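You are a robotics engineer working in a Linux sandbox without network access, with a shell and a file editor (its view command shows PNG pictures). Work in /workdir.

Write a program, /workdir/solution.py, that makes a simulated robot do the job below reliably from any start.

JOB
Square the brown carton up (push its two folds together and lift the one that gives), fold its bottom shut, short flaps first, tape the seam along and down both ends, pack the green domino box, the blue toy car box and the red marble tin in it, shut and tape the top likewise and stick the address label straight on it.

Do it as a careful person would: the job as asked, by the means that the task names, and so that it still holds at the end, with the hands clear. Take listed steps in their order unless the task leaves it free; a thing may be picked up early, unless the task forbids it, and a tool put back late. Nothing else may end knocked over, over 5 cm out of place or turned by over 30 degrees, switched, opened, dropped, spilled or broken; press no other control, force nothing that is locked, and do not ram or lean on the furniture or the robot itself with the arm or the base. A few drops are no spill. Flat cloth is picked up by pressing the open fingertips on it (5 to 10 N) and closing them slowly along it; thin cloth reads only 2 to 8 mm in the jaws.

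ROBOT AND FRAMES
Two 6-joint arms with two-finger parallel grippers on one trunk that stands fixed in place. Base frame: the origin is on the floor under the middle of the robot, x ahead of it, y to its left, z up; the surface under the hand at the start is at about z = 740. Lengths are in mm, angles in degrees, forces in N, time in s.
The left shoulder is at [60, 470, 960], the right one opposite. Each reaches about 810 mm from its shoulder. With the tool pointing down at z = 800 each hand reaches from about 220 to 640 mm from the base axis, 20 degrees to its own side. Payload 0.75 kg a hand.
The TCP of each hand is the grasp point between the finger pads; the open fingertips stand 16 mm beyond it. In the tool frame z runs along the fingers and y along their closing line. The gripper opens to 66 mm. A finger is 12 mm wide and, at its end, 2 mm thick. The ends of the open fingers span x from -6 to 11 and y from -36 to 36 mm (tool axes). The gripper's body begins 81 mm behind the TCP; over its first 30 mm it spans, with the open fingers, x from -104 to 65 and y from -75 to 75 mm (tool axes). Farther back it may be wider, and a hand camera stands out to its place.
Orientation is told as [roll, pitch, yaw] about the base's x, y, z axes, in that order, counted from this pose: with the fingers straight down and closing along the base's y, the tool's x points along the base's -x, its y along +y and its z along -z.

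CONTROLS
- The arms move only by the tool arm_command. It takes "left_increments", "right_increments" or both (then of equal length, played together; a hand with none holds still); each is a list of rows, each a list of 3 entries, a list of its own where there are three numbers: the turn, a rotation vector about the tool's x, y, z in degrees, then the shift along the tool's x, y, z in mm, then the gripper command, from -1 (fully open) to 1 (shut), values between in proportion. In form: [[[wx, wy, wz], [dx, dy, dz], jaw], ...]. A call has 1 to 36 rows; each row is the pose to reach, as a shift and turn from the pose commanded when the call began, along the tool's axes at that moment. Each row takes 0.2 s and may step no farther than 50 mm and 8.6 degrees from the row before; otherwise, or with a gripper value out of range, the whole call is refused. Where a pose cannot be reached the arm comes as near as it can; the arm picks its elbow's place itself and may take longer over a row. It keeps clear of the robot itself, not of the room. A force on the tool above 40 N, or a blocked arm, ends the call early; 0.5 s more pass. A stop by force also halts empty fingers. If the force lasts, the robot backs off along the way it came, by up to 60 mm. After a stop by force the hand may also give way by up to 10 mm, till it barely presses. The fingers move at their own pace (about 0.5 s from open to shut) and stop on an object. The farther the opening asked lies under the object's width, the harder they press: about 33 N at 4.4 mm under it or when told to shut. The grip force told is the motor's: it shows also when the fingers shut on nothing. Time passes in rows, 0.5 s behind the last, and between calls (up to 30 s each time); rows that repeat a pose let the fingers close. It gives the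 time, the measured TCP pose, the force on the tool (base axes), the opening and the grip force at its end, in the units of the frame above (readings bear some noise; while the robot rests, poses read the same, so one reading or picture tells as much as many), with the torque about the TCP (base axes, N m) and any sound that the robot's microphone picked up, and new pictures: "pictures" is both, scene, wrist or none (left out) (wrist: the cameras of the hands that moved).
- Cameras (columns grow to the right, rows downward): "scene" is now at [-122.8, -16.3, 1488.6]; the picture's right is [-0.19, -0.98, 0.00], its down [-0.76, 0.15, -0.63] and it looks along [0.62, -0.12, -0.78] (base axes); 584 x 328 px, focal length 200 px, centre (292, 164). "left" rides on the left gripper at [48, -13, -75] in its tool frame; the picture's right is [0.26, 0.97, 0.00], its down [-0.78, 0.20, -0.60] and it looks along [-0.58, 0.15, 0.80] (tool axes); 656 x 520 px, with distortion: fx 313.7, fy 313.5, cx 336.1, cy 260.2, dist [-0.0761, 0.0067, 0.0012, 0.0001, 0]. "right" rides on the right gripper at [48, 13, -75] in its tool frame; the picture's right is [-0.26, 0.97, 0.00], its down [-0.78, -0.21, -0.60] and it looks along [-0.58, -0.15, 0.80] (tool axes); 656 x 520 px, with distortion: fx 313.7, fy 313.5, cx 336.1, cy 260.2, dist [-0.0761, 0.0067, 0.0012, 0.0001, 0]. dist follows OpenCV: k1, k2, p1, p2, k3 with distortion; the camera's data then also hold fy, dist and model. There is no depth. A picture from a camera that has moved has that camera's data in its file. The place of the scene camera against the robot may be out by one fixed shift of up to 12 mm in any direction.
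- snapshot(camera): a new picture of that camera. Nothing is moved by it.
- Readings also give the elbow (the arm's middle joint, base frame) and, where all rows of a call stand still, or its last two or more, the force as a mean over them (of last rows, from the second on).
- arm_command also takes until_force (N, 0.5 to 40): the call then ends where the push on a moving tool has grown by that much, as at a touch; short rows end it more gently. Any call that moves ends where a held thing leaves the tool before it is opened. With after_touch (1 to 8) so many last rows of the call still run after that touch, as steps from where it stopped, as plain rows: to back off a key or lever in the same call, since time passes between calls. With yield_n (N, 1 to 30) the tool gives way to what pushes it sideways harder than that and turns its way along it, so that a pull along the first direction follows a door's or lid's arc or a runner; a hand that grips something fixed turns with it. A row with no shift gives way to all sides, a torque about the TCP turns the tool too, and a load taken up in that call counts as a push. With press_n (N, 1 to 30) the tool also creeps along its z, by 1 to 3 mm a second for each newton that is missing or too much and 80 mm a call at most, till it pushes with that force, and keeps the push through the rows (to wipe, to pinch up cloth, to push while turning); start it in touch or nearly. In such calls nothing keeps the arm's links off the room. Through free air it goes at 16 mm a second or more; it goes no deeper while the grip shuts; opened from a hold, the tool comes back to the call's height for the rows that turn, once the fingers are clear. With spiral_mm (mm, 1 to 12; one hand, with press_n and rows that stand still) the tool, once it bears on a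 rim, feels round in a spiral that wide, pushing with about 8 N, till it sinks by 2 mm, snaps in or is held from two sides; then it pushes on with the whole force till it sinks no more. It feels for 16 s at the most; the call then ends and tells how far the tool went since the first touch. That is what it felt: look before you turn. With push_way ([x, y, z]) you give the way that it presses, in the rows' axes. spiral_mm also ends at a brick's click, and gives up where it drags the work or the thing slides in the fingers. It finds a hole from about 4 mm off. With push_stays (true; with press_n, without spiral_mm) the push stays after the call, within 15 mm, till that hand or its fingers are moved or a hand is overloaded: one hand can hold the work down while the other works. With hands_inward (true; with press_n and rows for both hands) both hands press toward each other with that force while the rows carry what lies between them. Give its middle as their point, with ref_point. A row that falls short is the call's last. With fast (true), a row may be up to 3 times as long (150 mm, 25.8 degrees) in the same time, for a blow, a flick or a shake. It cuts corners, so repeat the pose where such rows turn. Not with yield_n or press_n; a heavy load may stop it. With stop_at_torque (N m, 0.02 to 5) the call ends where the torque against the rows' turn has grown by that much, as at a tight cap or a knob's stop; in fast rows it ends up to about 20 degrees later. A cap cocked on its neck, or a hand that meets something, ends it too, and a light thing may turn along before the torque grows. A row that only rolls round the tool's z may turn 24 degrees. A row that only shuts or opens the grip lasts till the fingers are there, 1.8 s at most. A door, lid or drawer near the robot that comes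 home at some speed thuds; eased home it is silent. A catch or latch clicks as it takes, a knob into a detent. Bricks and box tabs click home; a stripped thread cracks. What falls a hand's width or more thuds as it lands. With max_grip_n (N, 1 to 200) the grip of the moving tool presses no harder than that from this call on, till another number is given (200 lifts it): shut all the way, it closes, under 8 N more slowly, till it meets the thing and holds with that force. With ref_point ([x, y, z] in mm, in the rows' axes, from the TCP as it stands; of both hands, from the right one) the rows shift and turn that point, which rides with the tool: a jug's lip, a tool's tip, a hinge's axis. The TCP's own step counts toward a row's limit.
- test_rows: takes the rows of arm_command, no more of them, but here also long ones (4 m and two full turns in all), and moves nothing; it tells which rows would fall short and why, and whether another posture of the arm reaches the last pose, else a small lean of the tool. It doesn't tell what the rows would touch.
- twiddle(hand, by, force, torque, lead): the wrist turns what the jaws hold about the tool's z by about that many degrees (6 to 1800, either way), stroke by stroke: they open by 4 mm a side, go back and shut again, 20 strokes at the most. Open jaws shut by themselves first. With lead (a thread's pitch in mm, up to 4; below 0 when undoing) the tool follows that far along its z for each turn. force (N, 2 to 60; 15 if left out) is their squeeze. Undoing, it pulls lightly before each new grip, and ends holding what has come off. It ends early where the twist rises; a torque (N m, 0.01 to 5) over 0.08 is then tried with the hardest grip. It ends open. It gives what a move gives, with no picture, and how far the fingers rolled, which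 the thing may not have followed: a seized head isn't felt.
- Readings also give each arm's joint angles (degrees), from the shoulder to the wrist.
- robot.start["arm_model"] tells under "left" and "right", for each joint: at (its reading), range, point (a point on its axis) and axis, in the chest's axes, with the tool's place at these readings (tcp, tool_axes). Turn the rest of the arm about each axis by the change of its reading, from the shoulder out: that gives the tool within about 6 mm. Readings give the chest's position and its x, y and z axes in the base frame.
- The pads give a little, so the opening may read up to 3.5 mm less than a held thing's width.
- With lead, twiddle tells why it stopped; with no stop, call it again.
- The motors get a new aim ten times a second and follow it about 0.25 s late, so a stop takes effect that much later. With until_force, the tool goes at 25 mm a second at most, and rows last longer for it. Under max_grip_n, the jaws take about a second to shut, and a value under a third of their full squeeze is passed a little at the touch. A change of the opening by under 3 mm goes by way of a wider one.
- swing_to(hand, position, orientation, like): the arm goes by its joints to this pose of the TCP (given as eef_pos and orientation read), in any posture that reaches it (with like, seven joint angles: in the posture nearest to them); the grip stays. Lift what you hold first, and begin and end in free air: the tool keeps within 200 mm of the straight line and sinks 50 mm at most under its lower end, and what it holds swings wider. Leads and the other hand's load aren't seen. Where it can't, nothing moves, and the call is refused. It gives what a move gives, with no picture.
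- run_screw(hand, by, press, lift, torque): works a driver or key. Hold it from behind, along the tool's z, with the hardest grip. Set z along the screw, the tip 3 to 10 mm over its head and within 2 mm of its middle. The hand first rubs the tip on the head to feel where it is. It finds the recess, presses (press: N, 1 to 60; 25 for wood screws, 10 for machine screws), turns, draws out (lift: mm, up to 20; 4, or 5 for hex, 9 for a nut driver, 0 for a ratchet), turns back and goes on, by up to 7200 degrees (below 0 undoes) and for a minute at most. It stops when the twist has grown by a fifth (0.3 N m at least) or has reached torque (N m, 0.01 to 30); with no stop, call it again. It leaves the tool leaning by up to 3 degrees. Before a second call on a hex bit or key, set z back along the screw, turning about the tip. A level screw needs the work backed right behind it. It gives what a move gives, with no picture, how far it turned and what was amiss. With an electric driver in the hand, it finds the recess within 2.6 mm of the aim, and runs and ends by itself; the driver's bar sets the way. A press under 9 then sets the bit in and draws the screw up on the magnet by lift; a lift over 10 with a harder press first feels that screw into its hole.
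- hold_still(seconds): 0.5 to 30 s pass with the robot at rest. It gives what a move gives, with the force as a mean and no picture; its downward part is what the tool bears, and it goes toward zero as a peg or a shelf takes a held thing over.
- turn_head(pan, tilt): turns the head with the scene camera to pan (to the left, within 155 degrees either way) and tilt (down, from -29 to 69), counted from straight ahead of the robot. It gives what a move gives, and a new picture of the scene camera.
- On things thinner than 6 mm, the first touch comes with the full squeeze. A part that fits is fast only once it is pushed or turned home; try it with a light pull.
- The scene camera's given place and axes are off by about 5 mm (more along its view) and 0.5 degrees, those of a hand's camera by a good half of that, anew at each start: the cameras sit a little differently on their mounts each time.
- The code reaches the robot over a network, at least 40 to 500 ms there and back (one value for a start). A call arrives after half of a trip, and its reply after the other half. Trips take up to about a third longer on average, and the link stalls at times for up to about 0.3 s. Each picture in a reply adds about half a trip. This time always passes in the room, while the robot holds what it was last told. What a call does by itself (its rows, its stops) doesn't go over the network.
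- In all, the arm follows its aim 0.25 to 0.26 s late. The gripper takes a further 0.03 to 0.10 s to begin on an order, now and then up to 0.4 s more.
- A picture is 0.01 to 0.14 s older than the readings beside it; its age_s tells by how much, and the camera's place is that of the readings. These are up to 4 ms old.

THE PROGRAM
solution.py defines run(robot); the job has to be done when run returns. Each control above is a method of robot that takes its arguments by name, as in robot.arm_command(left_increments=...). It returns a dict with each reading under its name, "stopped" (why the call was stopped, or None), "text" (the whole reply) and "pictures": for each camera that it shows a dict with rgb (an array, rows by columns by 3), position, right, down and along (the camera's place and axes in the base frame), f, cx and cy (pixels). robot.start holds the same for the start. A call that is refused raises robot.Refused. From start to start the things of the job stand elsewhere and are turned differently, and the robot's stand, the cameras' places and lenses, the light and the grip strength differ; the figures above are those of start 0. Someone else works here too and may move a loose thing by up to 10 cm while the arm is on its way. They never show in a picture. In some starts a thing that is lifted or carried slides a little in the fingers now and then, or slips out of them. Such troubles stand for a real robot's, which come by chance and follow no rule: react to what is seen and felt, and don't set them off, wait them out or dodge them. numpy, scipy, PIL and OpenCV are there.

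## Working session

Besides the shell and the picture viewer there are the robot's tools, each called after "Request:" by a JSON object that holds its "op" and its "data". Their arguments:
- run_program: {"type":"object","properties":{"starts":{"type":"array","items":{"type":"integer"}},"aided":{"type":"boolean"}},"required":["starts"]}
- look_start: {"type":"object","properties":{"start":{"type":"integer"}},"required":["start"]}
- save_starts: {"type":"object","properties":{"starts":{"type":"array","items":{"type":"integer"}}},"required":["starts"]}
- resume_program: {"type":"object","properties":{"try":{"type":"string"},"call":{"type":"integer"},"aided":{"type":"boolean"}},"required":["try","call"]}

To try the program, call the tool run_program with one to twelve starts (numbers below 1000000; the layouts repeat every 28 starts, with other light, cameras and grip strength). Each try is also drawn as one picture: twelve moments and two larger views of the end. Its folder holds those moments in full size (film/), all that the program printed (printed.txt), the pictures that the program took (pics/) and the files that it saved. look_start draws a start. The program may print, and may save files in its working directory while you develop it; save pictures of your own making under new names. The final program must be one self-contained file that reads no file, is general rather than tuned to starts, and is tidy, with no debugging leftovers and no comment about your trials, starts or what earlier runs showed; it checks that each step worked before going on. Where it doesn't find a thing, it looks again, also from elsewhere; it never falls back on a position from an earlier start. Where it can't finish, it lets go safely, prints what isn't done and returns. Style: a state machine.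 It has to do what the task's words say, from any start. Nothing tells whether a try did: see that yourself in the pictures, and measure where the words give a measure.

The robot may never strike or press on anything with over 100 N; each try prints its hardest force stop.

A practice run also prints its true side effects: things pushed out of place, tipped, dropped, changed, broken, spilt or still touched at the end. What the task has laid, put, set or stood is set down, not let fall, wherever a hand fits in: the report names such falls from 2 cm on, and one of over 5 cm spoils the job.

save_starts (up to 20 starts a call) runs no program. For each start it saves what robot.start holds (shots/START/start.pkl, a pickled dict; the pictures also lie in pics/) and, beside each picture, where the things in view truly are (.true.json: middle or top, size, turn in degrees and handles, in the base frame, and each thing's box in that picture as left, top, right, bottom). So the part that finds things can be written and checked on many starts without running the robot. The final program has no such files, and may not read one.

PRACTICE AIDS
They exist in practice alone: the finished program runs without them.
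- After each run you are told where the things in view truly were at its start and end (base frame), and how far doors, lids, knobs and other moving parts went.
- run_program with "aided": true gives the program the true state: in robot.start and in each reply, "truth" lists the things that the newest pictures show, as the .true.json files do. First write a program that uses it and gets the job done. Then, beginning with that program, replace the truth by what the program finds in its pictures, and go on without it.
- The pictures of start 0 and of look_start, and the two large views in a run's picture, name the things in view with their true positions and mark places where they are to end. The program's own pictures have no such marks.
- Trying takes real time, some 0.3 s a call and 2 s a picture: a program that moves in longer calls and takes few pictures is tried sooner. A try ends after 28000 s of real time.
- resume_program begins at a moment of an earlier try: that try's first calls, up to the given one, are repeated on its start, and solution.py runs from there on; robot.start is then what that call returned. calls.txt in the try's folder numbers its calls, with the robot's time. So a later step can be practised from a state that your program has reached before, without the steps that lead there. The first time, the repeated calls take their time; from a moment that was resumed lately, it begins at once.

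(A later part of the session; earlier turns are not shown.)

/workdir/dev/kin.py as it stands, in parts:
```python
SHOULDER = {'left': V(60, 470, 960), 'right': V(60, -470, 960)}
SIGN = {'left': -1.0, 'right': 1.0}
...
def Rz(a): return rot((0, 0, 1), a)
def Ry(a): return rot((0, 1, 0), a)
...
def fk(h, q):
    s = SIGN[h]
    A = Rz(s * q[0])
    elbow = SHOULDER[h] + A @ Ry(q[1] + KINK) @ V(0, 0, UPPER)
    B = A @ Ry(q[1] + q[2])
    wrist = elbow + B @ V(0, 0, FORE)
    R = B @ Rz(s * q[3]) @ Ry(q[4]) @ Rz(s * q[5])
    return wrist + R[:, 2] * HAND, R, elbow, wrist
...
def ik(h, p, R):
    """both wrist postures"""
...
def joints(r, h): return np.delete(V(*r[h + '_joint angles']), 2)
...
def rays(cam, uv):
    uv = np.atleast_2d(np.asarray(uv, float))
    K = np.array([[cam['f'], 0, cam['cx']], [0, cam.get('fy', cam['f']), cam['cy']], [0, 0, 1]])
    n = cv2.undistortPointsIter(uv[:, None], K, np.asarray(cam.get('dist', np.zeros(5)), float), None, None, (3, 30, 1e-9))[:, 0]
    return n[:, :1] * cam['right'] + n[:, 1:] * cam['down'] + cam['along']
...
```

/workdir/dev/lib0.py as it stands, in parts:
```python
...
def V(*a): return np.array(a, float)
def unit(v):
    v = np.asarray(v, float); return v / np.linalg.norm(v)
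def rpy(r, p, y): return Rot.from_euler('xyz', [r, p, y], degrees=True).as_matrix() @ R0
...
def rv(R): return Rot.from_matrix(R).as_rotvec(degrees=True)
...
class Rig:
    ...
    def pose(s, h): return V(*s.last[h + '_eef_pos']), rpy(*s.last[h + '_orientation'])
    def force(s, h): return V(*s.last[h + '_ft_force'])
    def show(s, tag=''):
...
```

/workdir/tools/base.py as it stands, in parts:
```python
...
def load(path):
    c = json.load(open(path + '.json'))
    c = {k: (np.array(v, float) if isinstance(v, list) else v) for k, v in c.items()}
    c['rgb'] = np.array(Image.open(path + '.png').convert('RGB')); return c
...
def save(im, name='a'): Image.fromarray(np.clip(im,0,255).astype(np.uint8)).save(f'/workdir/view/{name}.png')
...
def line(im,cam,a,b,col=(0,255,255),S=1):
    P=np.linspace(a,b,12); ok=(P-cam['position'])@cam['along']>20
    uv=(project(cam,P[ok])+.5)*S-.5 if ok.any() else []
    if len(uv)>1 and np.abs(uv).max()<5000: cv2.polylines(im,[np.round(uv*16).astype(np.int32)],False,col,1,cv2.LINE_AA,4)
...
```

```bash
cd /workdir; cat > tools/ba.py <<'EOF'
exec(open('/workdir/tools/base.py').read())
from scipy.optimize import least_squares
from scipy.sparse import lil_matrix
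run, s = sys.argv[1], int(sys.argv[2])
out = pickle.load(open(f'/workdir/runs/{run}/cal.pkl','rb'))
D=[]
for h,r in out:
    c=r['pictures'][h]; c['rgb']=cv2.imdecode(np.frombuffer(c['rgb'],np.uint8),1)
    if h!='scene': D.append((h,r,c))
mask={}
for h in ('left','right'):
    S=np.array([c['rgb'].mean(2) for hh,r,c in D if hh==h]); m=np.percentile(S,75,axis=0)<62
    mask[h]=(~cv2.dilate(m.astype(np.uint8),np.ones((13,13),np.uint8)).astype(bool)).astype(np.uint8)
sift=cv2.SIFT_create(contrastThreshold=0.015, enable_precise_upscale=True)
F=[]
for h,r,c in D:
    k,d=sift.detectAndCompute(cv2.cvtColor(c['rgb'],cv2.COLOR_RGB2GRAY),mask[h])
    uv=np.array([x.pt for x in k]); d=np.sqrt(d/d.sum(1,keepdims=True))
    cc=dict(c,right=V(1,0,0),down=V(0,1,0),along=V(0,0,1))
    F.append((uv,d.astype(np.float32),rays(cc,uv)[:,:2]))
print([len(f[0]) for f in F])
bf=cv2.BFMatcher(); par={}
def find(a):
    while par.setdefault(a,a)!=a: par[a]=par[par[a]]; a=par[a]
    return a
def CR(c): return np.column_stack([c['right'],c['down'],c['along']])
for i in range(len(D)):
    for j in range(i):
        m=[a for a,b in bf.knnMatch(F[i][1],F[j][1],k=2) if a.distance<0.75*b.distance]
        if len(m)<15: continue
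        a=np.array([x.queryIdx for x in m]); b=np.array([x.trainIdx for x in m])
        E,inl=cv2.findEssentialMat(F[i][2][a],F[j][2][b],np.eye(3),cv2.USAC_MAGSAC,0.999,0.8/313)
        if E is None or inl.sum()<15: continue
        for x,y in zip(a[inl[:,0]>0],b[inl[:,0]>0]): par[find((i,x))]=find((j,y))
tr={}
for k in list(par): tr.setdefault(find(k),[]).append(k)
tr=[t for t in tr.values() if len(t)>=4 and len({i for i,_ in t})==len(t)]
Rs=np.array([CR(c) for _,_,c in D]); Ps=np.array([c['position'] for _,_,c in D])
def tri(t,Rs,Ps):
    A=np.zeros((3,3)); b=np.zeros(3)
    for i,k in t:
        d=unit(Rs[i]@np.append(F[i][2][k],1)); M=np.eye(3)-np.outer(d,d); A+=M; b+=M@Ps[i]
    return np.linalg.solve(A+1e-6*np.eye(3),b+1e-6*V(500,0,750))
X=np.array([tri(t,Rs,Ps) for t in tr])
ok=(X[:,2]>650)&(X[:,2]<1100)&(X[:,0]>200)&(X[:,0]<1000)&(abs(X[:,1])<800)
tr=[t for t,o in zip(tr,ok) if o]; X=X[ok]
ci=np.array([i for t in tr for i,_ in t]); pi=np.array([n for n,t in enumerate(tr) for _ in t]); ob=np.array([F[i][2][k] for t in tr for i,k in t])
print(len(tr),len(ci),np.bincount(ci))
N=len(D); R=Rs.copy(); P=Ps.copy()
for it,sc in enumerate([30,20,10,10,5,5,3,2,1.5,1,1,1,.7,.7,.7,.7,.7,.7,.7,.7]):
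    d=X[pi]-P[ci]; xc=np.einsum('nji,nj->ni',R[ci],d); z=np.maximum(xc[:,2],30)
    e=(xc[:,:2]/z[:,None]-ob)*313; w=1/(1+(e**2).sum(1)/sc**2)
    Jp=np.zeros((len(ci),2,3)); Jp[:,0,0]=Jp[:,1,1]=313/z; Jp[:,:,2]=-313*xc[:,:2]/z[:,None]**2
    JX=np.einsum('nij,nkj->nik',Jp,R[ci]); Jc=np.concatenate([np.cross(JX,d[:,None,:]),-JX],2)
    U=np.zeros((N,6,6)); Vv=np.zeros((len(X),3,3)); W=np.zeros((N,len(X),6,3)); gc=np.zeros((N,6)); gx=np.zeros((len(X),3))
    np.add.at(U,ci,np.einsum('n,nij,nik->njk',w,Jc,Jc)); np.add.at(Vv,pi,np.einsum('n,nij,nik->njk',w,JX,JX)); W[ci,pi]=np.einsum('n,nij,nik->njk',w,Jc,JX)
    np.add.at(gc,ci,np.einsum('n,nij,ni->nj',w,Jc,e)); np.add.at(gx,pi,np.einsum('n,nij,ni->nj',w,JX,e))
    pr=np.array([1/.1**2]*3+[1/20**2]*3)*.25
    for i in range(N): U[i]+=np.diag(pr); gc[i]+=pr*np.r_[np.radians(rv(R[i]@Rs[i].T)),P[i]-Ps[i]]
    Vi=np.linalg.inv(Vv+1e-5*np.eye(3)); WV=np.einsum('ipab,pbc->ipac',W,Vi)
    S=-WV.transpose(0,2,1,3).reshape(N*6,-1)@W.transpose(0,2,1,3).reshape(N*6,-1).T
    for i in range(N): S[6*i:6*i+6,6*i:6*i+6]+=U[i]
    dc=-np.linalg.solve(S,(gc-np.einsum('ipac,pc->ia',WV,gx)).ravel()).reshape(N,6)
    dx=-np.einsum('pab,pb->pa',Vi,gx+np.einsum('ipab,ia->pb',W,dc))
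    R=Rot.from_rotvec(dc[:,:3]).as_matrix()@R; P=P+dc[:,3:]; X=X+dx
en=np.hypot(*e.T); print('median',np.median(en),(en<1).mean())
good=np.bincount(ci,en<1)
pickle.dump(dict(D=D,R=R,P=P,X=X,good=good,xn=np.bincount(pi,en<1)),open(f'/workdir/runs/ba_{s}.pkl','wb'))
EOF
python3 tools/ba.py 004_start7 7; python3 tools/ba.py 004_start0 0
cat > tools/t.py <<'EOF'
exec(open('/workdir/tools/base.py').read())
B=pickle.load(open('/workdir/runs/ba_7.pkl','rb'))
for (h,r,c),R,P,n in zip(B['D'],B['R'],B['P'],B['good']):
    Rc=np.column_stack([c['right'],c['down'],c['along']]); dR=R@Rc.T; p=V(*r[h+'_eef_pos']); Rt=rpy(*r[h+'_orientation'])
    print(h[0],int(n),joints(r,h).round(),'dtcp',P+dR@(p-c['position'])-p,'rot base',rv(dR),'tool',Rt.T@rv(dR))
EOF
python3 tools/t.py
```

```text
[971, 818, 664, 737, 816, 998, 689, 1037, 636, 577, 881, 460, 910, 627, 928, 742, 819, 688, 736, 917, 702, 584, 533, 933, 876, 705, 828, 601, 583, 642, 665, 503, 579, 932, 653, 740, 756, 491, 488, 826, 954, 597, 548, 753, 906, 527, 531, 689, 501, 804, 470, 767]
1010 7248 [241 159 107  74 140 183 133 176 119  98 170  62 234 140 156 141 172  63 153 179  74 121  73 233 206 149 214 108 112  93 108 104  65 191 159 169 220  77  76
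 180 213 130 119 175 221  84  66 134  96 168  89 121]
median 0.3352590727139404 0.8465783664459161
[738, 699, 673, 599, 655, 850, 642, 895, 671, 492, 809, 396, 925, 568, 653, 522, 662, 788, 575, 671, 619, 734, 459, 591, 761, 643, 945, 711, 635, 639, 615, 609, 515, 993, 662, 823, 1178, 463, 585, 764, 989, 598, 548, 828, 883, 617, 413, 622, 692, 828, 616, 643]
900 6683 [165 101  92  70 129 145  86 131  88  54 132  46 174  81  90  99 113  65 124 136  69 133  50 121 112 121 231 118 146 125 121 163  73 198 165 231 290 109 102
 201 151 136 130 198 233 123  66 112 152 123 109 150]
median 0.36137827621328283 0.820739188986982
l 211 [ 24.  -8. 119.  -1.  56. -26.] dtcp [5.5 2.2 3.9] rot base [ 2.2  1.5 -1.8] tool [0.1 2.5 2. ]
l 125 [   3.   -8.  114.   35.   52. -110.] dtcp [ 3.6 -2.4  0.7] rot base [ 2.3  1.8 -1.9] tool [2.9 1.3 1.6]
l 100 [60. 17. 92.  4. 45. 18.] dtcp [ 1.6  0.4 -0.9] rot base [ 1.8  0.3 -1.8] tool [-0.5  1.7  1.8]
l 64 [ 40.  23.  87. -12.  55. -91.] dtcp [ 1.2 -3.7 -1. ] rot base [ 2.4  0.9 -1.6] tool [2.  0.6 2.2]
l 112 [ -30.  -26.  137.   59.   71. -145.] dtcp [ 2.5 -1.6  3.6] rot base [ 1.8  2.3 -2.2] tool [3.5 0.7 0.7]
l 164 [ 65.  24.  87. -22.  75.  23.] dtcp [ 3.7 -0.2  5.1] rot base [ 1.7  0.4 -1.5] tool [-0.8  0.9  2. ]
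l 123 [ 58.  15.  92. -22.  78. -39.] dtcp [ 5.1 -2.6  4.2] rot base [ 2.   0.5 -1.4] tool [0.4 1.5 1.9]
l 151 [ 17.  30. 103. 104.  63.  32.] dtcp [-7.9 -6.1 -7.7] rot base [ 1.3  0.8 -2.3] tool [-2.7 -0.8 -0.1]
l 103 [ 21.  36.  53.   8. 103. -59.] dtcp [ 5.5 -1.  -2.2] rot base [ 2.3  1.5 -1.2] tool [1.2 2.7 0.5]
l 90 [ 64.  45.  47. -15. 115.   1.] dtcp [ 3.8 -0.8  3.5] rot base [ 1.8  0.5 -0.9] tool [-0.9  1.5  1. ]
l 137 [  9.  -5.  94.   1.  96. -57.] dtcp [8.7 1.2 4.3] rot base [ 2.3  1.9 -1.1] tool [0.7 3.  0.9]
l 42 [40. 38. 71. 51. 38. 51.] dtcp [ -5.4  -2.1 -10. ] rot base [ 1.9  0.5 -2. ] tool [-2.5  0.4  1.1]
l 211 [49. 33. 56. -0. 83. 12.] dtcp [ 4.3  0.6 -1.4] rot base [ 2.   0.6 -1.2] tool [-1.   1.7  1.3]
l 115 [56. 13. 76. -3. 68. 86.] dtcp [ 3.1  2.3 -0.7] rot base [ 1.8  0.2 -1.2] tool [-1.5 -0.2  1.5]
l 119 [-14.   1. 115.  32.  84. -48.] dtcp [2.  3.4 0.8] rot base [ 1.6  2.1 -2.1] tool [-0.4  3.4  0.1]
l 116 [ 28.  -2. 114.   8.  78. -30.] dtcp [5.5 3.4 3.3] rot base [ 2.1  1.4 -1.8] tool [-0.2  2.8  1.2]
l 155 [62. 26. 69. 12. 64. 56.] dtcp [ 1.4  2.7 -2.4] rot base [ 1.6  0.2 -1.5] tool [-1.6  0.8  1.3]
l 46 [  8.  49.  74.  61. 116. -17.] dtcp [-2.1  0.1 -6.4] rot base [ 1.4  1.5 -2.2] tool [-1.   2.2 -1.8]
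l 137 [ 15. -20. 140.  -2.  20. -59.] dtcp [ 4.  -1.4  4. ] rot base [ 2.3  1.7 -1.9] tool [1.9 1.2 2.6]
l 162 [ 30.  53.  15.  42. 113.  40.] dtcp [ 3.3 -0.  -8. ] rot base [ 2.   0.8 -0.7] tool [-1.9  1.1 -0.6]
l 58 [-19.  32. 107.  65. 104.   3.] dtcp [-4.6 -0.8 -3. ] rot base [ 1.   1.7 -2.4] tool [-2.5  0.7 -1.6]
l 100 [ 31.  15.  91.  10.  73. -47.] dtcp [ 4.3  0.3 -0.4] rot base [ 2.2  1.2 -1.7] tool [0.8 2.6 1.4]
l 65 [  50.   34.   72.  -38.   49. -128.] dtcp [-1.6 -6.  -3.5] rot base [ 2.3  0.3 -1.1] tool [ 0.9 -0.7  2.4]
l 202 [ 4.  8. 90. 42. 86. -4.] dtcp [ 4.5  1.5 -4.1] rot base [ 2.   1.6 -1.7] tool [-2.   2.4  0. ]
l 190 [ 66.  23.  69.  -5.  44. 110.] dtcp [-0.3 -0.  -3.1] rot base [ 1.7 -0.2 -1.1] tool [-1.4 -0.2  1.5]
l 127 [62. 49. 30.  4. 96. 44.] dtcp [ 2.1  2.1 -1. ] rot base [ 1.7  0.3 -0.9] tool [-1.5  0.9  0.8]
r 169 [ 68.   7. 102. -31.  60.  -8.] dtcp [-3.8  5.7  9.2] rot base [-2.3 -2.9  5.9] tool [ 2.6 -1.  -6.4]
r 84 [ 36. -16. 134. -19.  49. -39.] dtcp [-1.9 -0.7  4.4] rot base [-3.6 -1.4  6.6] tool [ 1.8  1.  -7.3]
r 100 [ 26.  -2. 110. -11.  69. -57.] dtcp [-0.6 -4.4  3.2] rot base [-3.9 -0.7  5.8] tool [ 1.7  2.9 -6.2]
r 74 [ 36.  30.  53.  17. 110.   3.] dtcp [ 0.3 -0.3 -2.3] rot base [-2.1 -2.   3.3] tool [ 3.5  0.5 -2.5]
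r 97 [   5.    6.   83.   11.   92. -115.] dtcp [ 0.8 -9.5 -3.8] rot base [-4.3 -0.1  4.1] tool [-2.8  3.6 -3.9]
r 82 [ 38.   9.  94.   7.  74. -26.] dtcp [-1.  -4.3 -0.4] rot base [-2.8 -2.3  5.3] tool [ 2.8  1.9 -5.4]
r 49 [   0.   -2.  114.   16.   72. -104.] dtcp [ -6.3 -10.3  -5.3] rot base [-3.9  0.   5.9] tool [-2.1  4.  -5.4]
r 162 [ 59.  28.  68. -44.  82. -73.] dtcp [-1.8  7.8 12.1] rot base [-3.7 -2.   4.3] tool [ 2.1  2.9 -4.9]
r 127 [ 24.  -1.  89.  -2.  87. -70.] dtcp [ 1.9 -7.2  0.9] rot base [-4.1 -1.2  4.2] tool [ 0.9  3.7 -4.6]
r 139 [ 48.  14.  78. -14.  86. -32.] dtcp [ 1.2 -0.2  5.6] rot base [-3.1 -2.   4.6] tool [ 3.   1.7 -4.8]
r 191 [25. 22. 86. 54. 58. 13.] dtcp [-11.4   1.5 -11.4] rot base [-3.9 -3.2  4. ] tool [ 3.8  0.3 -5.2]
r 68 [ 31.   4. 118. 104.  46.  45.] dtcp [-15.4   6.2  -9.8] rot base [-4.4 -3.6  3.8] tool [ 3.3 -2.9 -5.2]
r 57 [ 50.  14. 102.   4.  66. -10.] dtcp [-2.9 -1.4  1.6] rot base [-1.7 -2.4  6.3] tool [ 3.   0.5 -6.3]
r 154 [-21. -11. 130.  69.  92. -35.] dtcp [-17.3   1.  -14.8] rot base [-4.2 -0.1  3.8] tool [ 4.   3.7 -1.8]
r 195 [  77.   42.   78.  -75.   61. -116.] dtcp [-16.5  21.2  14.2] rot base [-3.3 -2.7  5.4] tool [ 0.6  3.9 -5.6]
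r 114 [ 27.   3.  98.  -6.  76. -65.] dtcp [ 0.8 -5.5  1.6] rot base [-3.8 -1.   5.4] tool [ 1.2  3.3 -5.6]
r 97 [  9.  14.  92.  30.  91. -52.] dtcp [-7.3 -8.3 -9.7] rot base [-3.1 -1.2  4.8] tool [ 1.8  4.3 -3.5]
r 145 [-5. 26. 73. 61. 96. 10.] dtcp [ -8.    1.2 -17.2] rot base [-4.2 -1.2  2.7] tool [ 4.7  0.3 -1.9]
r 195 [  4. -12. 128.  73.  73. -25.] dtcp [-15.2  -1.1 -13.6] rot base [-4.3 -2.   4. ] tool [ 4.   3.  -3.6]
r 70 [-15.  36.  97.  70.  93. -30.] dtcp [-22.1   4.4 -16.7] rot base [-3.3 -0.8  4.6] tool [ 4.4  3.3 -1.7]
r 43 [ 21.  19.  88.  42.  47. 158.] dtcp [ -4.    0.8 -10.3] rot base [-4.8 -2.6  4.4] tool [-2.5 -2.3 -6.2]
r 112 [  6.   7.  84.   1.  90. -98.] dtcp [-0.3 -8.5 -1.2] rot base [-4.3  0.2  4.4] tool [-1.4  4.2 -4.3]
r 70 [ 32.  10. 112.  61.  38.  29.] dtcp [-13.8   2.9  -5.7] rot base [-3.7 -3.4  5.2] tool [ 3.1 -0.4 -6.5]
r 153 [ 61.  37.  51.   4.  68. 100.] dtcp [-3.8  7.7  3.7] rot base [-1.9 -4.2  3.8] tool [-0.6 -2.7 -5.3]
r 63 [ 29.  42.  46.  -4. 101. -80.] dtcp [ 0.9 -2.5 -0.7] rot base [-3.2 -0.8  4.1] tool [ 0.2  3.9 -3.6]
r 101 [   1.   -1.   91.   12.   86. -120.] dtcp [ -0.3 -10.3  -4. ] rot base [-4.7  0.1  4.1] tool [-3.1  3.3 -4.3]
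```

```bash
cd /workdir; cat > tools/t.py <<'EOF'
exec(open('/workdir/tools/base.py').read())
from scipy.optimize import least_squares
np.set_printoptions(precision=2)
def chain(h,q):
    s=SIGN[h]; A=Rz(s*q[0]); p,R,e,w=fk(h,q); B=A@Ry(q[1]+q[2]); C=B@Rz(s*q[3])
    ax=[s*V(0,0,1),A[:,1],A[:,1],s*B[:,2],C[:,1],s*R[:,2]]; pt=[SHOULDER[h],SHOULDER[h],e,w,w,w]
    m=[(1,.8,(SHOULDER[h]+e)/2+.3*(e-SHOULDER[h])),(2,.7,(e+w)/2+.1*(w-e)),(5,.75,w+R[:,2]*80)]
    return V(*[sum(ax[j]@np.cross((c-pt[j])/1000,V(0,0,-9.81*k)) for l,k,c in m if l>=j) for j in range(6)])
for s in (7,0):
  B=pickle.load(open(f'/workdir/runs/ba_{s}.pkl','rb'))
  items=[]
  for (h,r,c),R,P,n in zip(B['D'],B['R'],B['P'],B['good']):
    Rc=np.column_stack([c['right'],c['down'],c['along']]); p=V(*r[h+'_eef_pos']); Rt=rpy(*r[h+'_orientation']); q=joints(r,h)
    items.append((h,q,Rt.T@(c['position']-p),Rt.T@Rc,R,P,chain(h,q),np.sign(r['cmdq']-q)))
  for name,use in (('off+cam',[]),('+sag',[0]),('+sag+backlash',[0,1]),('+sag+backlash+dir',[0,1,2]),('+sag+backlash+gain',[0,1,3])):
    def res(x,out=False):
        G=Rot.from_rotvec(x[:3],degrees=True).as_matrix(); e=[]
        for h,q,cp,cR,R,P,tau,dr in items:
            y=x[7:].reshape(2,6,6)[int(h=='right')]
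            qq=q+y[0]+(0 in use)*y[2]*tau+(1 in use)*y[3]*np.tanh(tau/.05)+(2 in use)*y[4]*dr+(3 in use)*y[5]*(q-V(30,15,90,0,80,0))/57
            p,Rt,_,_=fk(h,qq); Rm=Rt@Rot.from_rotvec(y[1,:3],degrees=True).as_matrix()@cR; Pm=p+Rt@(cp+y[1,3:])
            e.append(np.r_[Pm-(G@(P-V(500,0,800))*(1+x[6]/100)+V(500,0,800)+x[3:6]),5*rv(Rm@(G@R).T)])
        if out: return np.array(e)
        return np.r_[np.ravel(e),x*.05]
    o=least_squares(res,np.zeros(79),max_nfev=5); e=res(o.x,True)
    print(s,name,'rms mm',e[:,:3].std(0),'deg',e[:,3:].std(0)/5,'gauge',o.x[:7])
    if len(use) in (1,2):
      for y in o.x[7:].reshape(2,6,6): print('   off',y[0],'cam',y[1],'sag',y[2],'bl',y[3])
EOF
python3 tools/t.py
```

```text
7 off+cam rms mm [0.61 0.73 0.71] deg [0.08 0.1  0.07] gauge [-0.43 -1.27  0.58  5.38  0.68  0.57  0.05]
7 +sag rms mm [0.58 0.71 0.67] deg [0.07 0.1  0.07] gauge [-0.43 -1.19  0.57  4.71  0.68  0.12  0.02]
   off [ 0.4   0.48 -0.19 -1.67  0.45  2.63] cam [ 0.22  0.08  2.76 -1.06  4.85 -0.31] sag [-0.    0.01 -0.03  0.37  0.28  0.  ] bl [ 0. -0.  0.  0. -0. -0.]
   off [ 1.8   0.35  0.25 -4.76 -0.91 -1.13] cam [-0.09 -0.01 -1.84  3.83 -0.1  -3.03] sag [ 0.    0.01 -0.06  0.34  0.33  0.  ] bl [0. 0. 0. 0. 0. 0.]
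7 +sag+backlash rms mm [0.59 0.71 0.66] deg [0.07 0.1  0.07] gauge [-0.43 -1.19  0.57  4.69  0.67  0.13  0.02]
   off [ 0.4   0.24 -0.09 -1.66  0.46  2.62] cam [ 0.21  0.08  2.74 -1.06  4.84 -0.31] sag [ 0.    0.01 -0.03  0.38  0.41 -0.  ] bl [ 0.    0.24 -0.09 -0.   -0.04  0.  ]
   off [ 1.8   0.17  0.12 -4.76 -0.91 -1.16] cam [-0.1  -0.01 -1.81  3.84 -0.06 -3.05] sag [ 0.    0.01 -0.06  0.42  0.5   0.  ] bl [-0.    0.17  0.12 -0.03 -0.04  0.  ]
7 +sag+backlash+dir rms mm [0.56 0.69 0.64] deg [0.07 0.09 0.07] gauge [-0.43 -1.17  0.57  4.63  0.69  0.08  0.06]
7 +sag+backlash+gain rms mm [0.37 0.54 0.53] deg [0.08 0.09 0.07] gauge [-0.44 -1.24  0.58  5.1   0.68  0.39  0.25]
0 off+cam rms mm [0.6  0.52 1.45] deg [0.21 0.37 0.1 ] gauge [-0.09 -0.4  -0.84  1.73 -7.89  2.82  0.14]
0 +sag rms mm [0.63 0.52 1.34] deg [0.16 0.34 0.12] gauge [-0.17 -0.37 -0.92  2.02 -9.13  1.97  0.07]
   off [ 0.91  0.56 -0.28  0.26 -3.23 -1.59] cam [-0.31 -0.12  0.92  0.06 -2.18 -4.6 ] sag [ 0.   -0.09  0.16 -0.52 -0.55 -0.  ] bl [ 0.  0. -0.  0. -0.  0.]
   off [-0.95 -0.38  0.27 -0.07  1.24  0.15] cam [-0.14 -0.14  2.34 -1.51  0.71  0.79] sag [ 0.    0.   -0.02  0.73  0.62  0.  ] bl [0. 0. 0. 0. 0. 0.]
0 +sag+backlash rms mm [0.63 0.51 1.34] deg [0.16 0.34 0.12] gauge [-0.17 -0.37 -0.92  2.   -9.12  2.02  0.07]
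   off [ 0.91  0.27 -0.14  0.26 -3.22 -1.6 ] cam [-0.31 -0.12  0.89  0.06 -2.19 -4.61] sag [-0.   -0.08  0.16 -0.73 -0.31 -0.  ] bl [-0.    0.27 -0.14  0.06 -0.06  0.  ]
   off [-0.95 -0.19  0.12 -0.07  1.25  0.09] cam [-0.14 -0.14  2.4  -1.49  0.78  0.76] sag [-0.    0.   -0.01  0.92  1.04 -0.  ] bl [-0.   -0.19  0.12 -0.06 -0.09  0.  ]
0 +sag+backlash+dir rms mm [0.62 0.47 1.3 ] deg [0.15 0.32 0.11] gauge [-0.17 -0.36 -0.91  1.95 -9.09  2.02  0.07]
0 +sag+backlash+gain rms mm [0.59 0.67 1.2 ] deg [0.16 0.27 0.1 ] gauge [-0.19 -0.37 -0.9   1.83 -9.72  2.17  0.06]
```

```bash
cd /workdir; cat > tools/t2.py <<'EOF'
src=open('/workdir/tools/t.py').read().split('for s in (7,0):')[0]; exec(src)
for s in (0,7):
  B=pickle.load(open(f'/workdir/runs/ba_{s}.pkl','rb'))
  items=[]
  for (h,r,c),R,P,n in zip(B['D'],B['R'],B['P'],B['good']):
    Rc=np.column_stack([c['right'],c['down'],c['along']]); p=V(*r[h+'_eef_pos']); Rt=rpy(*r[h+'_orientation']); q=joints(r,h)
    items.append((h,q,Rt.T@(c['position']-p),Rt.T@Rc,R,P,chain(h,q),np.sign(r['cmdq']-q)))
  def one(x,it,dq=0):
    h,q,cp,cR,R,P,tau,dr=it
    G=Rot.from_rotvec(x[:3],degrees=True).as_matrix(); y=x[7:].reshape(2,2,6)[int(h=='right')]
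    p,Rt,_,_=fk(h,q+y[0]+dq); Rm=Rt@Rot.from_rotvec(y[1,:3],degrees=True).as_matrix()@cR; Pm=p+Rt@(cp+y[1,3:])
    return np.r_[Pm-(G@(P-V(500,0,800))*(1+x[6]/100)+V(500,0,800)+x[3:6]),7*rv(Rm@(G@R).T)]
  pri=np.r_[np.zeros(7),np.tile(np.r_[[.1]*6,[3]*3,[.2]*3],2)]
  o=least_squares(lambda x:np.r_[np.ravel([one(x,it) for it in items]),x*pri],np.zeros(31),max_nfev=8,loss='soft_l1')
  print(o.x[7:].reshape(4,6))
  for it in items[:26] if s==0 else []:
    d=least_squares(lambda d:np.r_[one(o.x,it,d),d*1.0],np.zeros(6)).x
    print(it[0][0],it[1].round(),'dq',d,'tau',it[6][3:5],it[7])
EOF
python3 tools/t2.py
```

```text
[[ 0.58 -0.89  1.3   0.25 -3.2  -1.11]
 [-0.25 -0.03  1.24  0.27 -0.6  -1.54]
 [-0.34  0.44 -0.46  0.02  1.16  1.44]
 [-0.2  -0.2   1.17 -0.86 -0.29  0.99]]
l [ 24.  -8. 120.  -1.  56. -27.] dq [ 0.17 -0.31 -0.12 -0.    0.37  0.39] tau [0.01 0.12] [ 1.  1. -1. -1. -1.  1.]
l [   3.   -8.  114.   35.   52. -110.] dq [-0.81 -0.27 -0.02  0.18  0.63 -0.47] tau [-0.25  0.15] [ 1. -1. -1. -1. -1.  1.]
l [60. 18. 91.  4. 45. 19.] dq [ 0.36 -0.11  0.23 -0.25 -0.12  0.31] tau [-0.03  0.26] [-1.  1. -1.  1.  1. -1.]
l [ 40.  23.  87. -12.  55. -91.] dq [ 0.01 -0.42  0.6  -0.12 -0.12  0.13] tau [0.1  0.14] [-1.  1.  1. -1. -1.  1.]
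l [ -30.  -26.  137.   59.   71. -144.] dq [-1.96  0.16 -0.35 -0.24  1.56 -0.77] tau [-0.45 -0.1 ] [ 1. -1.  1. -1. -1.  1.]
l [ 65.  23.  87. -22.  74.  23.] dq [ 0.48  0.18  0.05 -0.1   0.1   0.54] tau [ 0.2  -0.06] [ 1.  1. -1. -1.  1.  1.]
l [ 58.  15.  92. -22.  79. -39.] dq [ 0.5  -0.09  0.11 -0.24  0.2   0.59] tau [ 0.2  -0.06] [-1. -1.  1.  1. -1. -1.]
l [ 17.  30. 103. 104.  62.  32.] dq [-0.63  0.14  0.16 -0.27  0.53 -0.23] tau [-0.37 -0.4 ] [-1.  1.  1. -1. -1. -1.]
l [ 21.  36.  53.   8. 103. -59.] dq [-0.13 -0.37  0.59 -0.05 -0.29 -0.13] tau [-0.08 -0.12] [ 1.  1.  1. -1. -1.  1.]
l [ 65.  44.  48. -14. 114.   2.] dq [ 0.18 -0.06  0.39  0.15 -0.26  0.28] tau [ 0.13 -0.25] [-1.  1. -1. -1.  1. -1.]
l [  9.  -5.  94.   1.  96. -57.] dq [-0.19  0.08 -0.54  0.06  0.54 -0.11] tau [-0.01 -0.05] [ 1. -1.  1. -1. -1.  1.]
l [40. 38. 71. 52. 38. 50.] dq [-0.31 -0.26  0.47  0.4   0.14 -0.58] tau [-0.27  0.15] [ 1.  1. -1. -1. -1.  1.]
l [49. 33. 56. -0. 83. 12.] dq [ 0.25 -0.22  0.47 -0.07 -0.19  0.12] tau [0.   0.08] [ 1. -1.  1. -1. -1. -1.]
l [56. 13. 76. -3. 68. 86.] dq [ 0.18 -0.19  0.09  0.04 -0.12  0.03] tau [0.03 0.23] [ 1. -1.  1. -1. -1.  1.]
l [-13.   1. 115.  32.  84. -47.] dq [-0.76  0.37 -0.73 -0.1   0.84 -0.45] tau [-0.28 -0.21] [-1. -1.  1. -1.  1. -1.]
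l [ 28.  -2. 113.   8.  78. -30.] dq [ 0.1  -0.03 -0.53 -0.1   0.5   0.28] tau [-0.08 -0.1 ] [ 1. -1. -1. -1. -1.  1.]
l [62. 27. 68. 12. 65. 56.] dq [ 0.13 -0.01  0.18 -0.17 -0.17  0.13] tau [-0.11  0.21] [ 1. -1.  1.  1. -1.  1.]
l [  8.  49.  74.  61. 115. -17.] dq [-0.46  0.38 -0.24 -0.46  0.15 -0.42] tau [-0.39 -0.39] [-1.  1.  1. -1.  1.  1.]
l [ 14. -20. 141.  -0.  19. -61.] dq [-0.11 -0.84  0.22  0.13  0.73 -0.25] tau [0.   0.38] [ 1. -1.  1. -1.  1.  1.]
l [ 30.  53.  14.  43. 112.  39.] dq [-0.2  -0.69 -0.84 -0.69 -0.4  -1.24] tau [-0.34  0.06] [ 1. -1.  1. -1. -1. -1.]
l [-19.  32. 108.  66. 104.   4.] dq [-0.76  0.71 -0.9  -0.55  0.72  0.02] tau [-0.34 -0.47] [-1. -1. -1. -1. -1. -1.]
l [ 31.  15.  91.  10.  72. -47.] dq [-0.04 -0.22  0.1  -0.08  0.13  0.09] tau [-0.09  0.01] [ 1. -1. -1. -1. -1. -1.]
l [  49.   34.   72.  -38.   49. -128.] dq [ 0.23 -0.31  0.79 -0.68 -0.13  0.73] tau [0.26 0.17] [ 1.  1.  1. -1. -1.  1.]
l [ 4.  8. 89. 42. 86. -4.] dq [-0.5   0.13 -0.53  0.01  0.56 -0.  ] tau [-0.39 -0.04] [ 1. -1.  1. -1. -1.  1.]
l [ 66.  23.  69.  -4.  44. 110.] dq [ 0.15 -0.32  0.57 -0.06 -0.37  0.12] tau [0.03 0.41] [ 1.  1. -1.  1. -1.  1.]
l [62. 50. 29.  4. 97. 44.] dq [ 0.17 -0.31  0.92 -0.15 -0.62  0.05] tau [-0.04  0.05] [-1. -1.  1.  1. -1. -1.]
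[[ 0.58  0.56 -0.05 -1.61  0.39 -0.17]
 [ 0.25  0.06 -0.17 -0.53  0.55 -0.19]
 [ 1.93 -0.17  0.62 -4.78 -0.74 -1.5 ]
 [-0.12 -0.33 -1.17  0.42 -0.17 -0.25]]
```

```bash
cd /workdir; sed -i 's/^pickle.dump(dict(D=D,/pickle.dump(dict(ci=ci,pi=pi,ob=ob,en=en,D=D,/' tools/ba.py; python3 tools/ba.py 004_start7 7 >/dev/null; python3 tools/ba.py 004_start0 0 > /dev/null
cat > tools/t3.py <<'EOF'
src=open('/workdir/tools/t.py').read().split('for s in (7,0):')[0]; exec(src)
for s in (0,7):
  B=pickle.load(open(f'/workdir/runs/ba_{s}.pkl','rb')); ci,pi,ob=B['ci'],B['pi'],B['ob']
  items=[]
  for (h,r,c) in B['D']:
    Rc=np.column_stack([c['right'],c['down'],c['along']]); p=V(*r[h+'_eef_pos']); Rt=rpy(*r[h+'_orientation']); q=joints(r,h); q=min(ik(h,p,Rt),key=lambda a:abs(a-q).sum())
    items.append((h,q,Rt.T@(c['position']-p),Rt.T@Rc,chain(h,q),np.sign(r['cmdq']-q)))
  def cams(x):
    Rs=[];Ps=[]
    for h,q,cp,cR,tau,dr in items:
        y=x.reshape(2,7,6)[int(h=='right')]
        qq=q+y[0]+y[2]*tau+y[3]*np.tanh(tau/.05)+y[4]*dr+y[5]*(q-V(30,15,90,0,80,0))/57
        p,Rt,_,_=fk(h,qq); G=Rot.from_rotvec(y[6,:3],degrees=True).as_matrix()
        Rs.append(G@Rt@Rot.from_rotvec(y[1,:3],degrees=True).as_matrix()@cR); Ps.append(G@(p+Rt@(cp+y[1,3:])-SHOULDER[h])+SHOULDER[h]+y[6,3:])
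    return np.array(Rs),np.array(Ps)
  for name,use in (('off+cam',[]),('sag',[2]),('sag+bl',[2,3]),('sag+gain',[2,5]),('sag+base',[2,6]),('all',[2,3,4,5,6])):
    sig=np.full((2,7,6),1e-4); sig[:,0]=3; sig[:,1]=[.3,.3,.3,2,2,2]
    for u in use: sig[:,u]=1 if u!=6 else [1,1,1,5,5,5]
    sig=sig.ravel(); act=np.where(sig>1e-3)[0]; x=np.zeros(84); X=B['X'].copy(); N=len(items)
    for it,sc in enumerate([30,10,5,2,1,.7,.7,.7,.7,.7]):
        R,P=cams(x)
        if it<2:
          T=np.zeros((N,6,len(act)))
          for n,k in enumerate(act):
            R2,P2=cams(x+.01*(np.arange(84)==k)); T[:,:3,n]=Rot.from_matrix(R2@R.transpose(0,2,1)).as_rotvec()/.01; T[:,3:,n]=(P2-P)/.01
        d=X[pi]-P[ci]; xc=np.einsum('nji,nj->ni',R[ci],d); z=np.maximum(xc[:,2],30)
        e=(xc[:,:2]/z[:,None]-ob)*313; w=1/(1+(e**2).sum(1)/sc**2)*(B['en']<2)
        Jp=np.zeros((len(ci),2,3)); Jp[:,0,0]=Jp[:,1,1]=313/z; Jp[:,:,2]=-313*xc[:,:2]/z[:,None]**2
        JX=np.einsum('nij,nkj->nik',Jp,R[ci]); Jc=np.concatenate([np.cross(JX,d[:,None,:]),-JX],2)@T[ci]
        Jw=Jc*w[:,None,None]; K=len(act)
        U=Jw.reshape(-1,K).T@Jc.reshape(-1,K)+np.diag(1/sig[act]**2); gc=Jw.reshape(-1,K).T@e.ravel()+x[act]/sig[act]**2
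        Vv=np.zeros((len(X),3,3)); W=np.zeros((len(X),K,3)); gx=np.zeros((len(X),3))
        np.add.at(Vv,pi,np.einsum('n,nij,nik->njk',w,JX,JX)); np.add.at(W,pi,Jw.transpose(0,2,1)@JX); np.add.at(gx,pi,np.einsum('n,nij,ni->nj',w,JX,e))
        Vi=np.linalg.inv(Vv+1e-5*np.eye(3)); WV=W@Vi
        dc=-np.linalg.solve(U-np.einsum('pac,pbc->ab',WV,W),gc-np.einsum('pac,pc->a',WV,gx))
        X=X-np.einsum('pab,pb->pa',Vi,gx+np.einsum('pab,a->pb',W,dc)); x[act]+=dc
    en=np.hypot(*e.T); tb=X[(abs(X[:,2]-740)<6)&(B['xn']>4)]
    print(s,name,'median %.3f'%np.median(en[B['en']<2]),'free %.3f'%np.median(B['en'][B['en']<2]),'table',len(tb),np.median(tb[:,2]).round(1))
    if name in('off+cam','sag+gain','sag+base','sag+bl'):
      for y in x.reshape(2,7,6): print('   ',*[y[k] for k in [0,1]+use])
EOF
python3 tools/t3.py
```

```text
Traceback (most recent call last):
  File "/workdir/tools/t3.py", line 6, in <module>
    Rc=np.column_stack([c['right'],c['down'],c['along']]); p=V(*r[h+'_eef_pos']); Rt=rpy(*r[h+'_orientation']); q=joints(r,h); q=min(ik(h,p,Rt),key=lambda a:abs(a-q).sum())
                                                                                                                                 ~~~^^^^^^^^^^^^^^^^^^^^^^^^^^^^^^^^^^^^^^^^
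ValueError: min() iterable argument is empty
```

```bash
cd /workdir; sed -i 's/; q=min(ik(h,p,Rt),key=lambda a:abs(a-q).sum())//' tools/t3.py; python3 tools/t3.py
```

```text
0 off+cam median 0.647 free 0.326 table 40 742.5
    [ 0.59 -0.47  0.48  0.31 -3.11 -2.29] [-0.23 -0.14  0.08  1.51 -2.88 -5.06]
    [-0.62 -0.43 -0.04 -0.18  1.15  2.43] [-0.04 -0.16  0.02 -2.14 -1.15  1.74]
0 sag median 0.598 free 0.326 table 48 741.0
0 sag+bl median 0.597 free 0.326 table 48 740.9
    [ 0.59 -0.16  0.66  0.34 -3.13 -2.24] [-0.25 -0.1   0.09  1.4  -3.23 -6.02] [ 0.   -0.   -0.09 -0.28 -0.42  0.  ] [ 0.   -0.02  0.07  0.05  0.03  0.  ]
    [-0.6  -0.35 -0.15 -0.17  1.1   2.41] [-0.13 -0.07  0.04 -2.79 -1.88  2.86] [ 0.   -0.    0.06  0.4   0.54  0.  ] [ 0.   -0.04 -0.02  0.01 -0.03  0.  ]
0 sag+gain median 0.583 free 0.326 table 52 740.5
    [ 0.55 -0.49  0.66  0.31 -3.19 -2.3 ] [-0.26 -0.07  0.08  1.31 -3.22 -5.97] [ 0.    0.09 -0.12 -0.27 -0.4   0.  ] [-0.08 -0.5  -0.01 -0.04 -0.1   0.01]
    [-0.61 -0.65 -0.06 -0.17  1.04  2.36] [-0.14 -0.06  0.04 -3.08 -2.16  3.02] [ 0.    0.08 -0.03  0.13  0.42  0.  ] [-0.15 -0.66 -0.12 -0.12 -0.04 -0.03]
0 sag+base median 0.562 free 0.326 table 53 739.0
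    [ 0.57  0.41  0.45  0.34 -3.25 -2.18] [-0.18  0.06  0.09  0.47 -3.04 -5.21] [ 0.   -0.   -0.02  0.37  0.05  0.  ] [-0.15 -0.4  -0.06 -1.    0.1  -0.46]
    [-0.58 -0.72  0.07 -0.18  1.17  2.41] [-0.1  -0.12  0.02 -2.24 -1.57  1.55] [ 0.    0.01 -0.01  0.11  0.16  0.  ] [-0.13  0.68 -0.06  0.99 -0.1   0.42]
0 all median 0.512 free 0.326 table 44 740.6
7 off+cam median 0.548 free 0.311 table 89 739.9
    [ 0.55  0.13 -0.08 -1.68  0.49 -0.14] [ 0.17  0.01 -0.05 -2.    2.72 -0.35]
    [ 1.86  0.07  0.18 -4.76 -0.85 -2.96] [-0.09 -0.1  -0.02  3.57  1.36 -3.7 ]
7 sag median 0.534 free 0.311 table 91 739.2
7 sag+bl median 0.523 free 0.311 table 91 739.4
    [ 0.61  0.17  0.07 -1.67  0.48 -0.12] [ 0.19  0.03 -0.05 -2.23  2.81  0.01] [-0.   -0.   -0.05  0.02  0.07 -0.  ] [-0.    0.02  0.01  0.    0.03 -0.  ]
    [ 1.84 -0.15  0.06 -4.76 -0.91 -2.95] [-0.16 -0.06 -0.02  3.47  1.14 -3.65] [-0.    0.02  0.09  0.35 -0.07 -0.  ] [-0.   -0.02  0.01 -0.06  0.01 -0.  ]
7 sag+gain median 0.507 free 0.311 table 96 739.0
    [ 0.47 -0.18  0.4  -1.69  0.52 -0.14] [ 0.19  0.04 -0.05 -2.25  2.74 -0.15] [ 0.    0.05 -0.14 -0.16  0.24  0.  ] [ 0.04 -0.33 -0.06 -0.09 -0.02  0.  ]
    [ 1.89 -0.85  0.19 -4.75 -0.88 -2.97] [-0.11 -0.06 -0.01  3.44  1.27 -3.18] [ 0.    0.17 -0.04  0.34  0.11  0.  ] [-0.06 -0.8   0.16  0.08  0.03  0.03]
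7 sag+base median 0.499 free 0.311 table 95 737.6
    [ 0.59  0.12  0.07 -1.68  0.5  -0.17] [ 0.17  0.02 -0.05 -2.13  2.88 -0.02] [-0.    0.   -0.04  0.02  0.19 -0.  ] [ 0.09  0.29 -0.06  1.14 -2.56  0.56]
    [ 1.35 -0.62  0.32 -4.76 -0.83 -3.  ] [-0.11 -0.1  -0.02  3.88  1.27 -4.82] [-0.    0.03  0.06 -0.08 -0.19 -0.  ] [-0.32  0.44  0.15 -1.14  2.56 -0.57]
7 all median 0.469 free 0.311 table 94 738.2
```

```bash
cd /workdir; cat > tools/t4.py <<'EOF'
src=open('/workdir/tools/t.py').read().split('for s in (7,0):')[0]; exec(src)
import matplotlib; matplotlib.use('Agg'); import matplotlib.pyplot as plt
fig,ax=plt.subplots(3,6,figsize=(18,9))
for s,mk in ((7,'o'),(0,'x')):
  out=pickle.load(open(f'/workdir/runs/004_start{s}/cal.pkl','rb'))[1:]
  for (h0,r0),(h,r) in zip(out,out[1:]):
    if h!=h0: continue
    q=joints(r,h); d=r['cmdq']-r0['cmdq']; tau=chain(h,q); e=q-r['cmdq']
    p,R,el,w=fk(h,q); J=np.zeros((6,6))
    for j in range(6):
        p2,R2,_,_=fk(h,q+.01*(np.arange(6)==j)); J[:,j]=np.r_[(p2-p)/1000,np.radians(rv(R2@R.T))]/np.radians(.01)
    t=J.T@np.r_[r[h+'_ft_force'],r[h+'_torque']]
    for j in range(6):
        col='r' if d[j]>6 else 'b' if d[j]<-6 else 'k'
        ax[0,j].plot(tau[j] if j in(1,2,3,4) else q[j],e[j],mk,color=col); ax[1,j].plot(e[j],t[j],mk,color=col); ax[2,j].plot(tau[j] if j in(1,2,3,4) else q[j],t[j],mk,color=col)
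for a in ax.ravel(): a.grid()
plt.tight_layout(); plt.savefig('/workdir/view/a.png',dpi=85)
EOF
python3 tools/t4.py
```

```text
Traceback (most recent call last):
  File "/workdir/tools/t4.py", line 2, in <module>
    import matplotlib; matplotlib.use('Agg'); import matplotlib.pyplot as plt
    ^^^^^^^^^^^^^^^^^
ModuleNotFoundError: No module named 'matplotlib'
```

View /workdir/view/a.png

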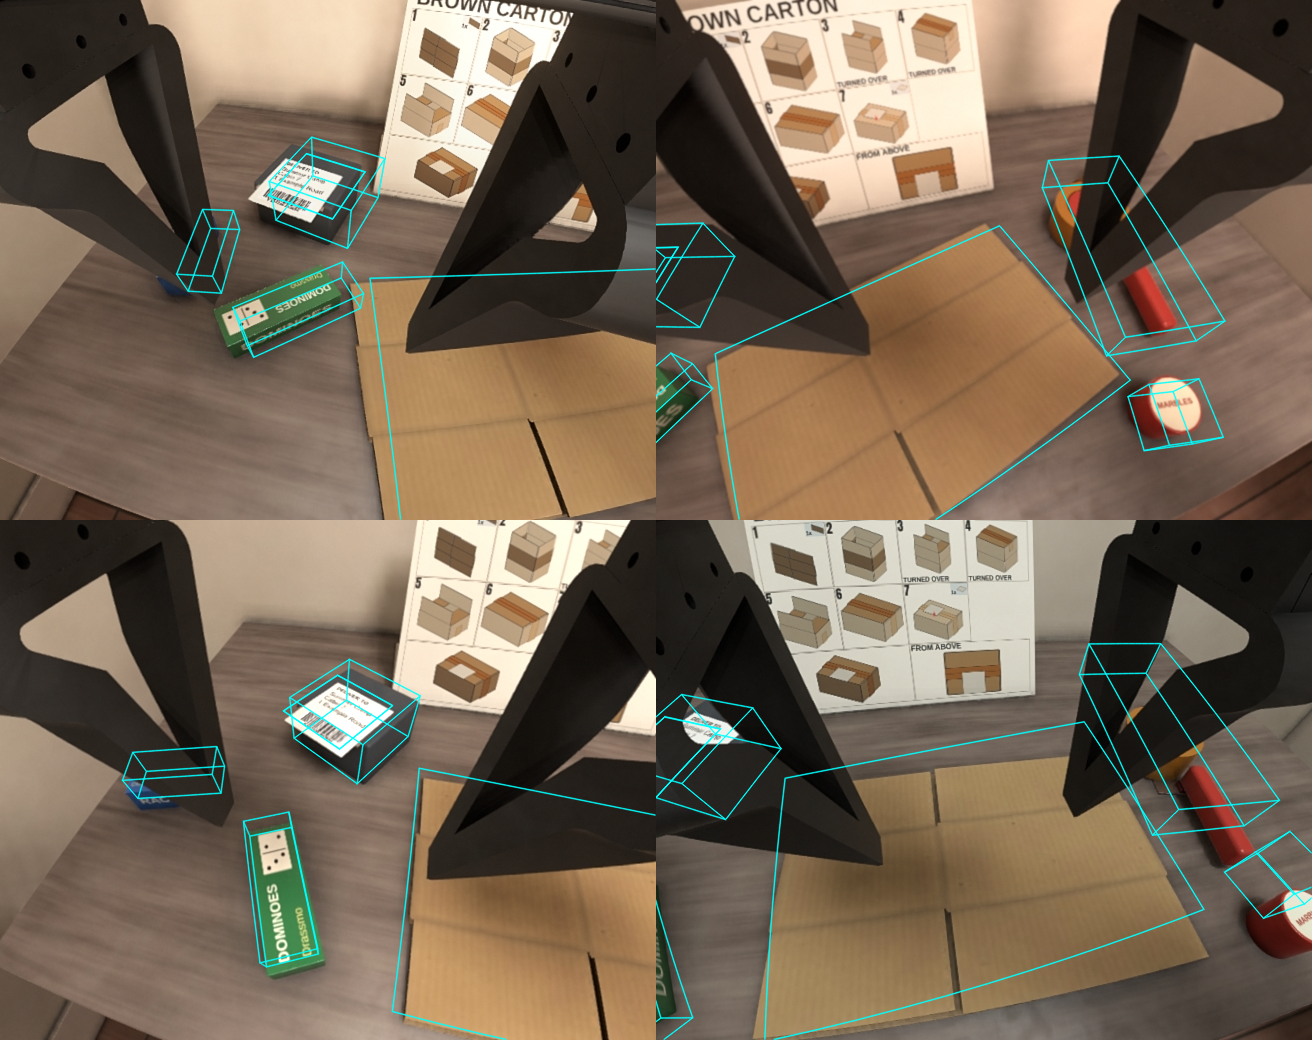

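```bash
cd /workdir; cat >> tools/base.py <<'EOF'
COL={'r':(220,0,0),'b':(0,0,220),'k':(0,0,0),'g':(0,150,0),'m':(200,0,200),'c':(0,170,170)}
def plot(series,title='',W=260,H=220):
    """series: list of (xs, ys, style) style like 'ro','b-'"""
    im=np.full((H,W,3),255,np.uint8); xs=np.concatenate([np.ravel(s[0]) for s in series]); ys=np.concatenate([np.ravel(s[1]) for s in series])
    x0,x1,y0,y1=xs.min(),xs.max()+1e-6,ys.min(),ys.max()+1e-6
    f=lambda x,y:(int(35+(x-x0)/(x1-x0)*(W-45)),int(H-20-(y-y0)/(y1-y0)*(H-35)))
    def ticks(a,b):
        s=10**np.floor(np.log10((b-a)/3)); s*=1 if (b-a)/s<7 else 2 if (b-a)/s<14 else 5
        return np.arange(np.ceil(a/s)*s,b,s)
    for t in ticks(x0,x1): cv2.line(im,f(t,y0),f(t,y1),(220,)*3); cv2.putText(im,'%g'%round(t,4),(f(t,0)[0]-10,H-5),0,.33,(0,0,0))
    for t in ticks(y0,y1): cv2.line(im,f(x0,t),f(x1,t),(220,)*3); cv2.putText(im,'%g'%round(t,4),(0,f(0,t)[1]+3),0,.33,(0,0,0))
    for x,y,st in series:
        P=[f(a,b) for a,b in zip(np.ravel(x),np.ravel(y))]
        if '-' in st: cv2.polylines(im,[np.int32(P)],False,COL[st[0]],1,cv2.LINE_AA)
        for p in P:
            if 'o' in st: cv2.circle(im,p,2,COL[st[0]],-1)
            if 'x' in st: cv2.drawMarker(im,p,COL[st[0]],cv2.MARKER_TILTED_CROSS,5)
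    cv2.putText(im,title,(40,11),0,.4,(0,0,0)); return im
EOF
python3 - <<'EOF'
s=open('/workdir/tools/t4.py').read()
s=s.replace("import matplotlib; matplotlib.use('Agg'); import matplotlib.pyplot as plt\nfig,ax=plt.subplots(3,6,figsize=(18,9))","S=[[[] for j in range(6)] for i in range(2)]")
s=s.split("        ax[0,j]")[0]+"""        S[0][j].append(([tau[j] if j in(1,2,3,4) else q[j]],[e[j]],col+mk)); S[1][j].append(([e[j]],[t[j]],col+mk))
save(np.vstack([np.hstack([plot(S[i][j],['err vs tau','torque vs err'][i]+str(j+1)) for j in range(6)]) for i in range(2)]))
"""
open('/workdir/tools/t4.py','w').write(s)
EOF
python3 tools/t4.py
```

```text
(no output)
```

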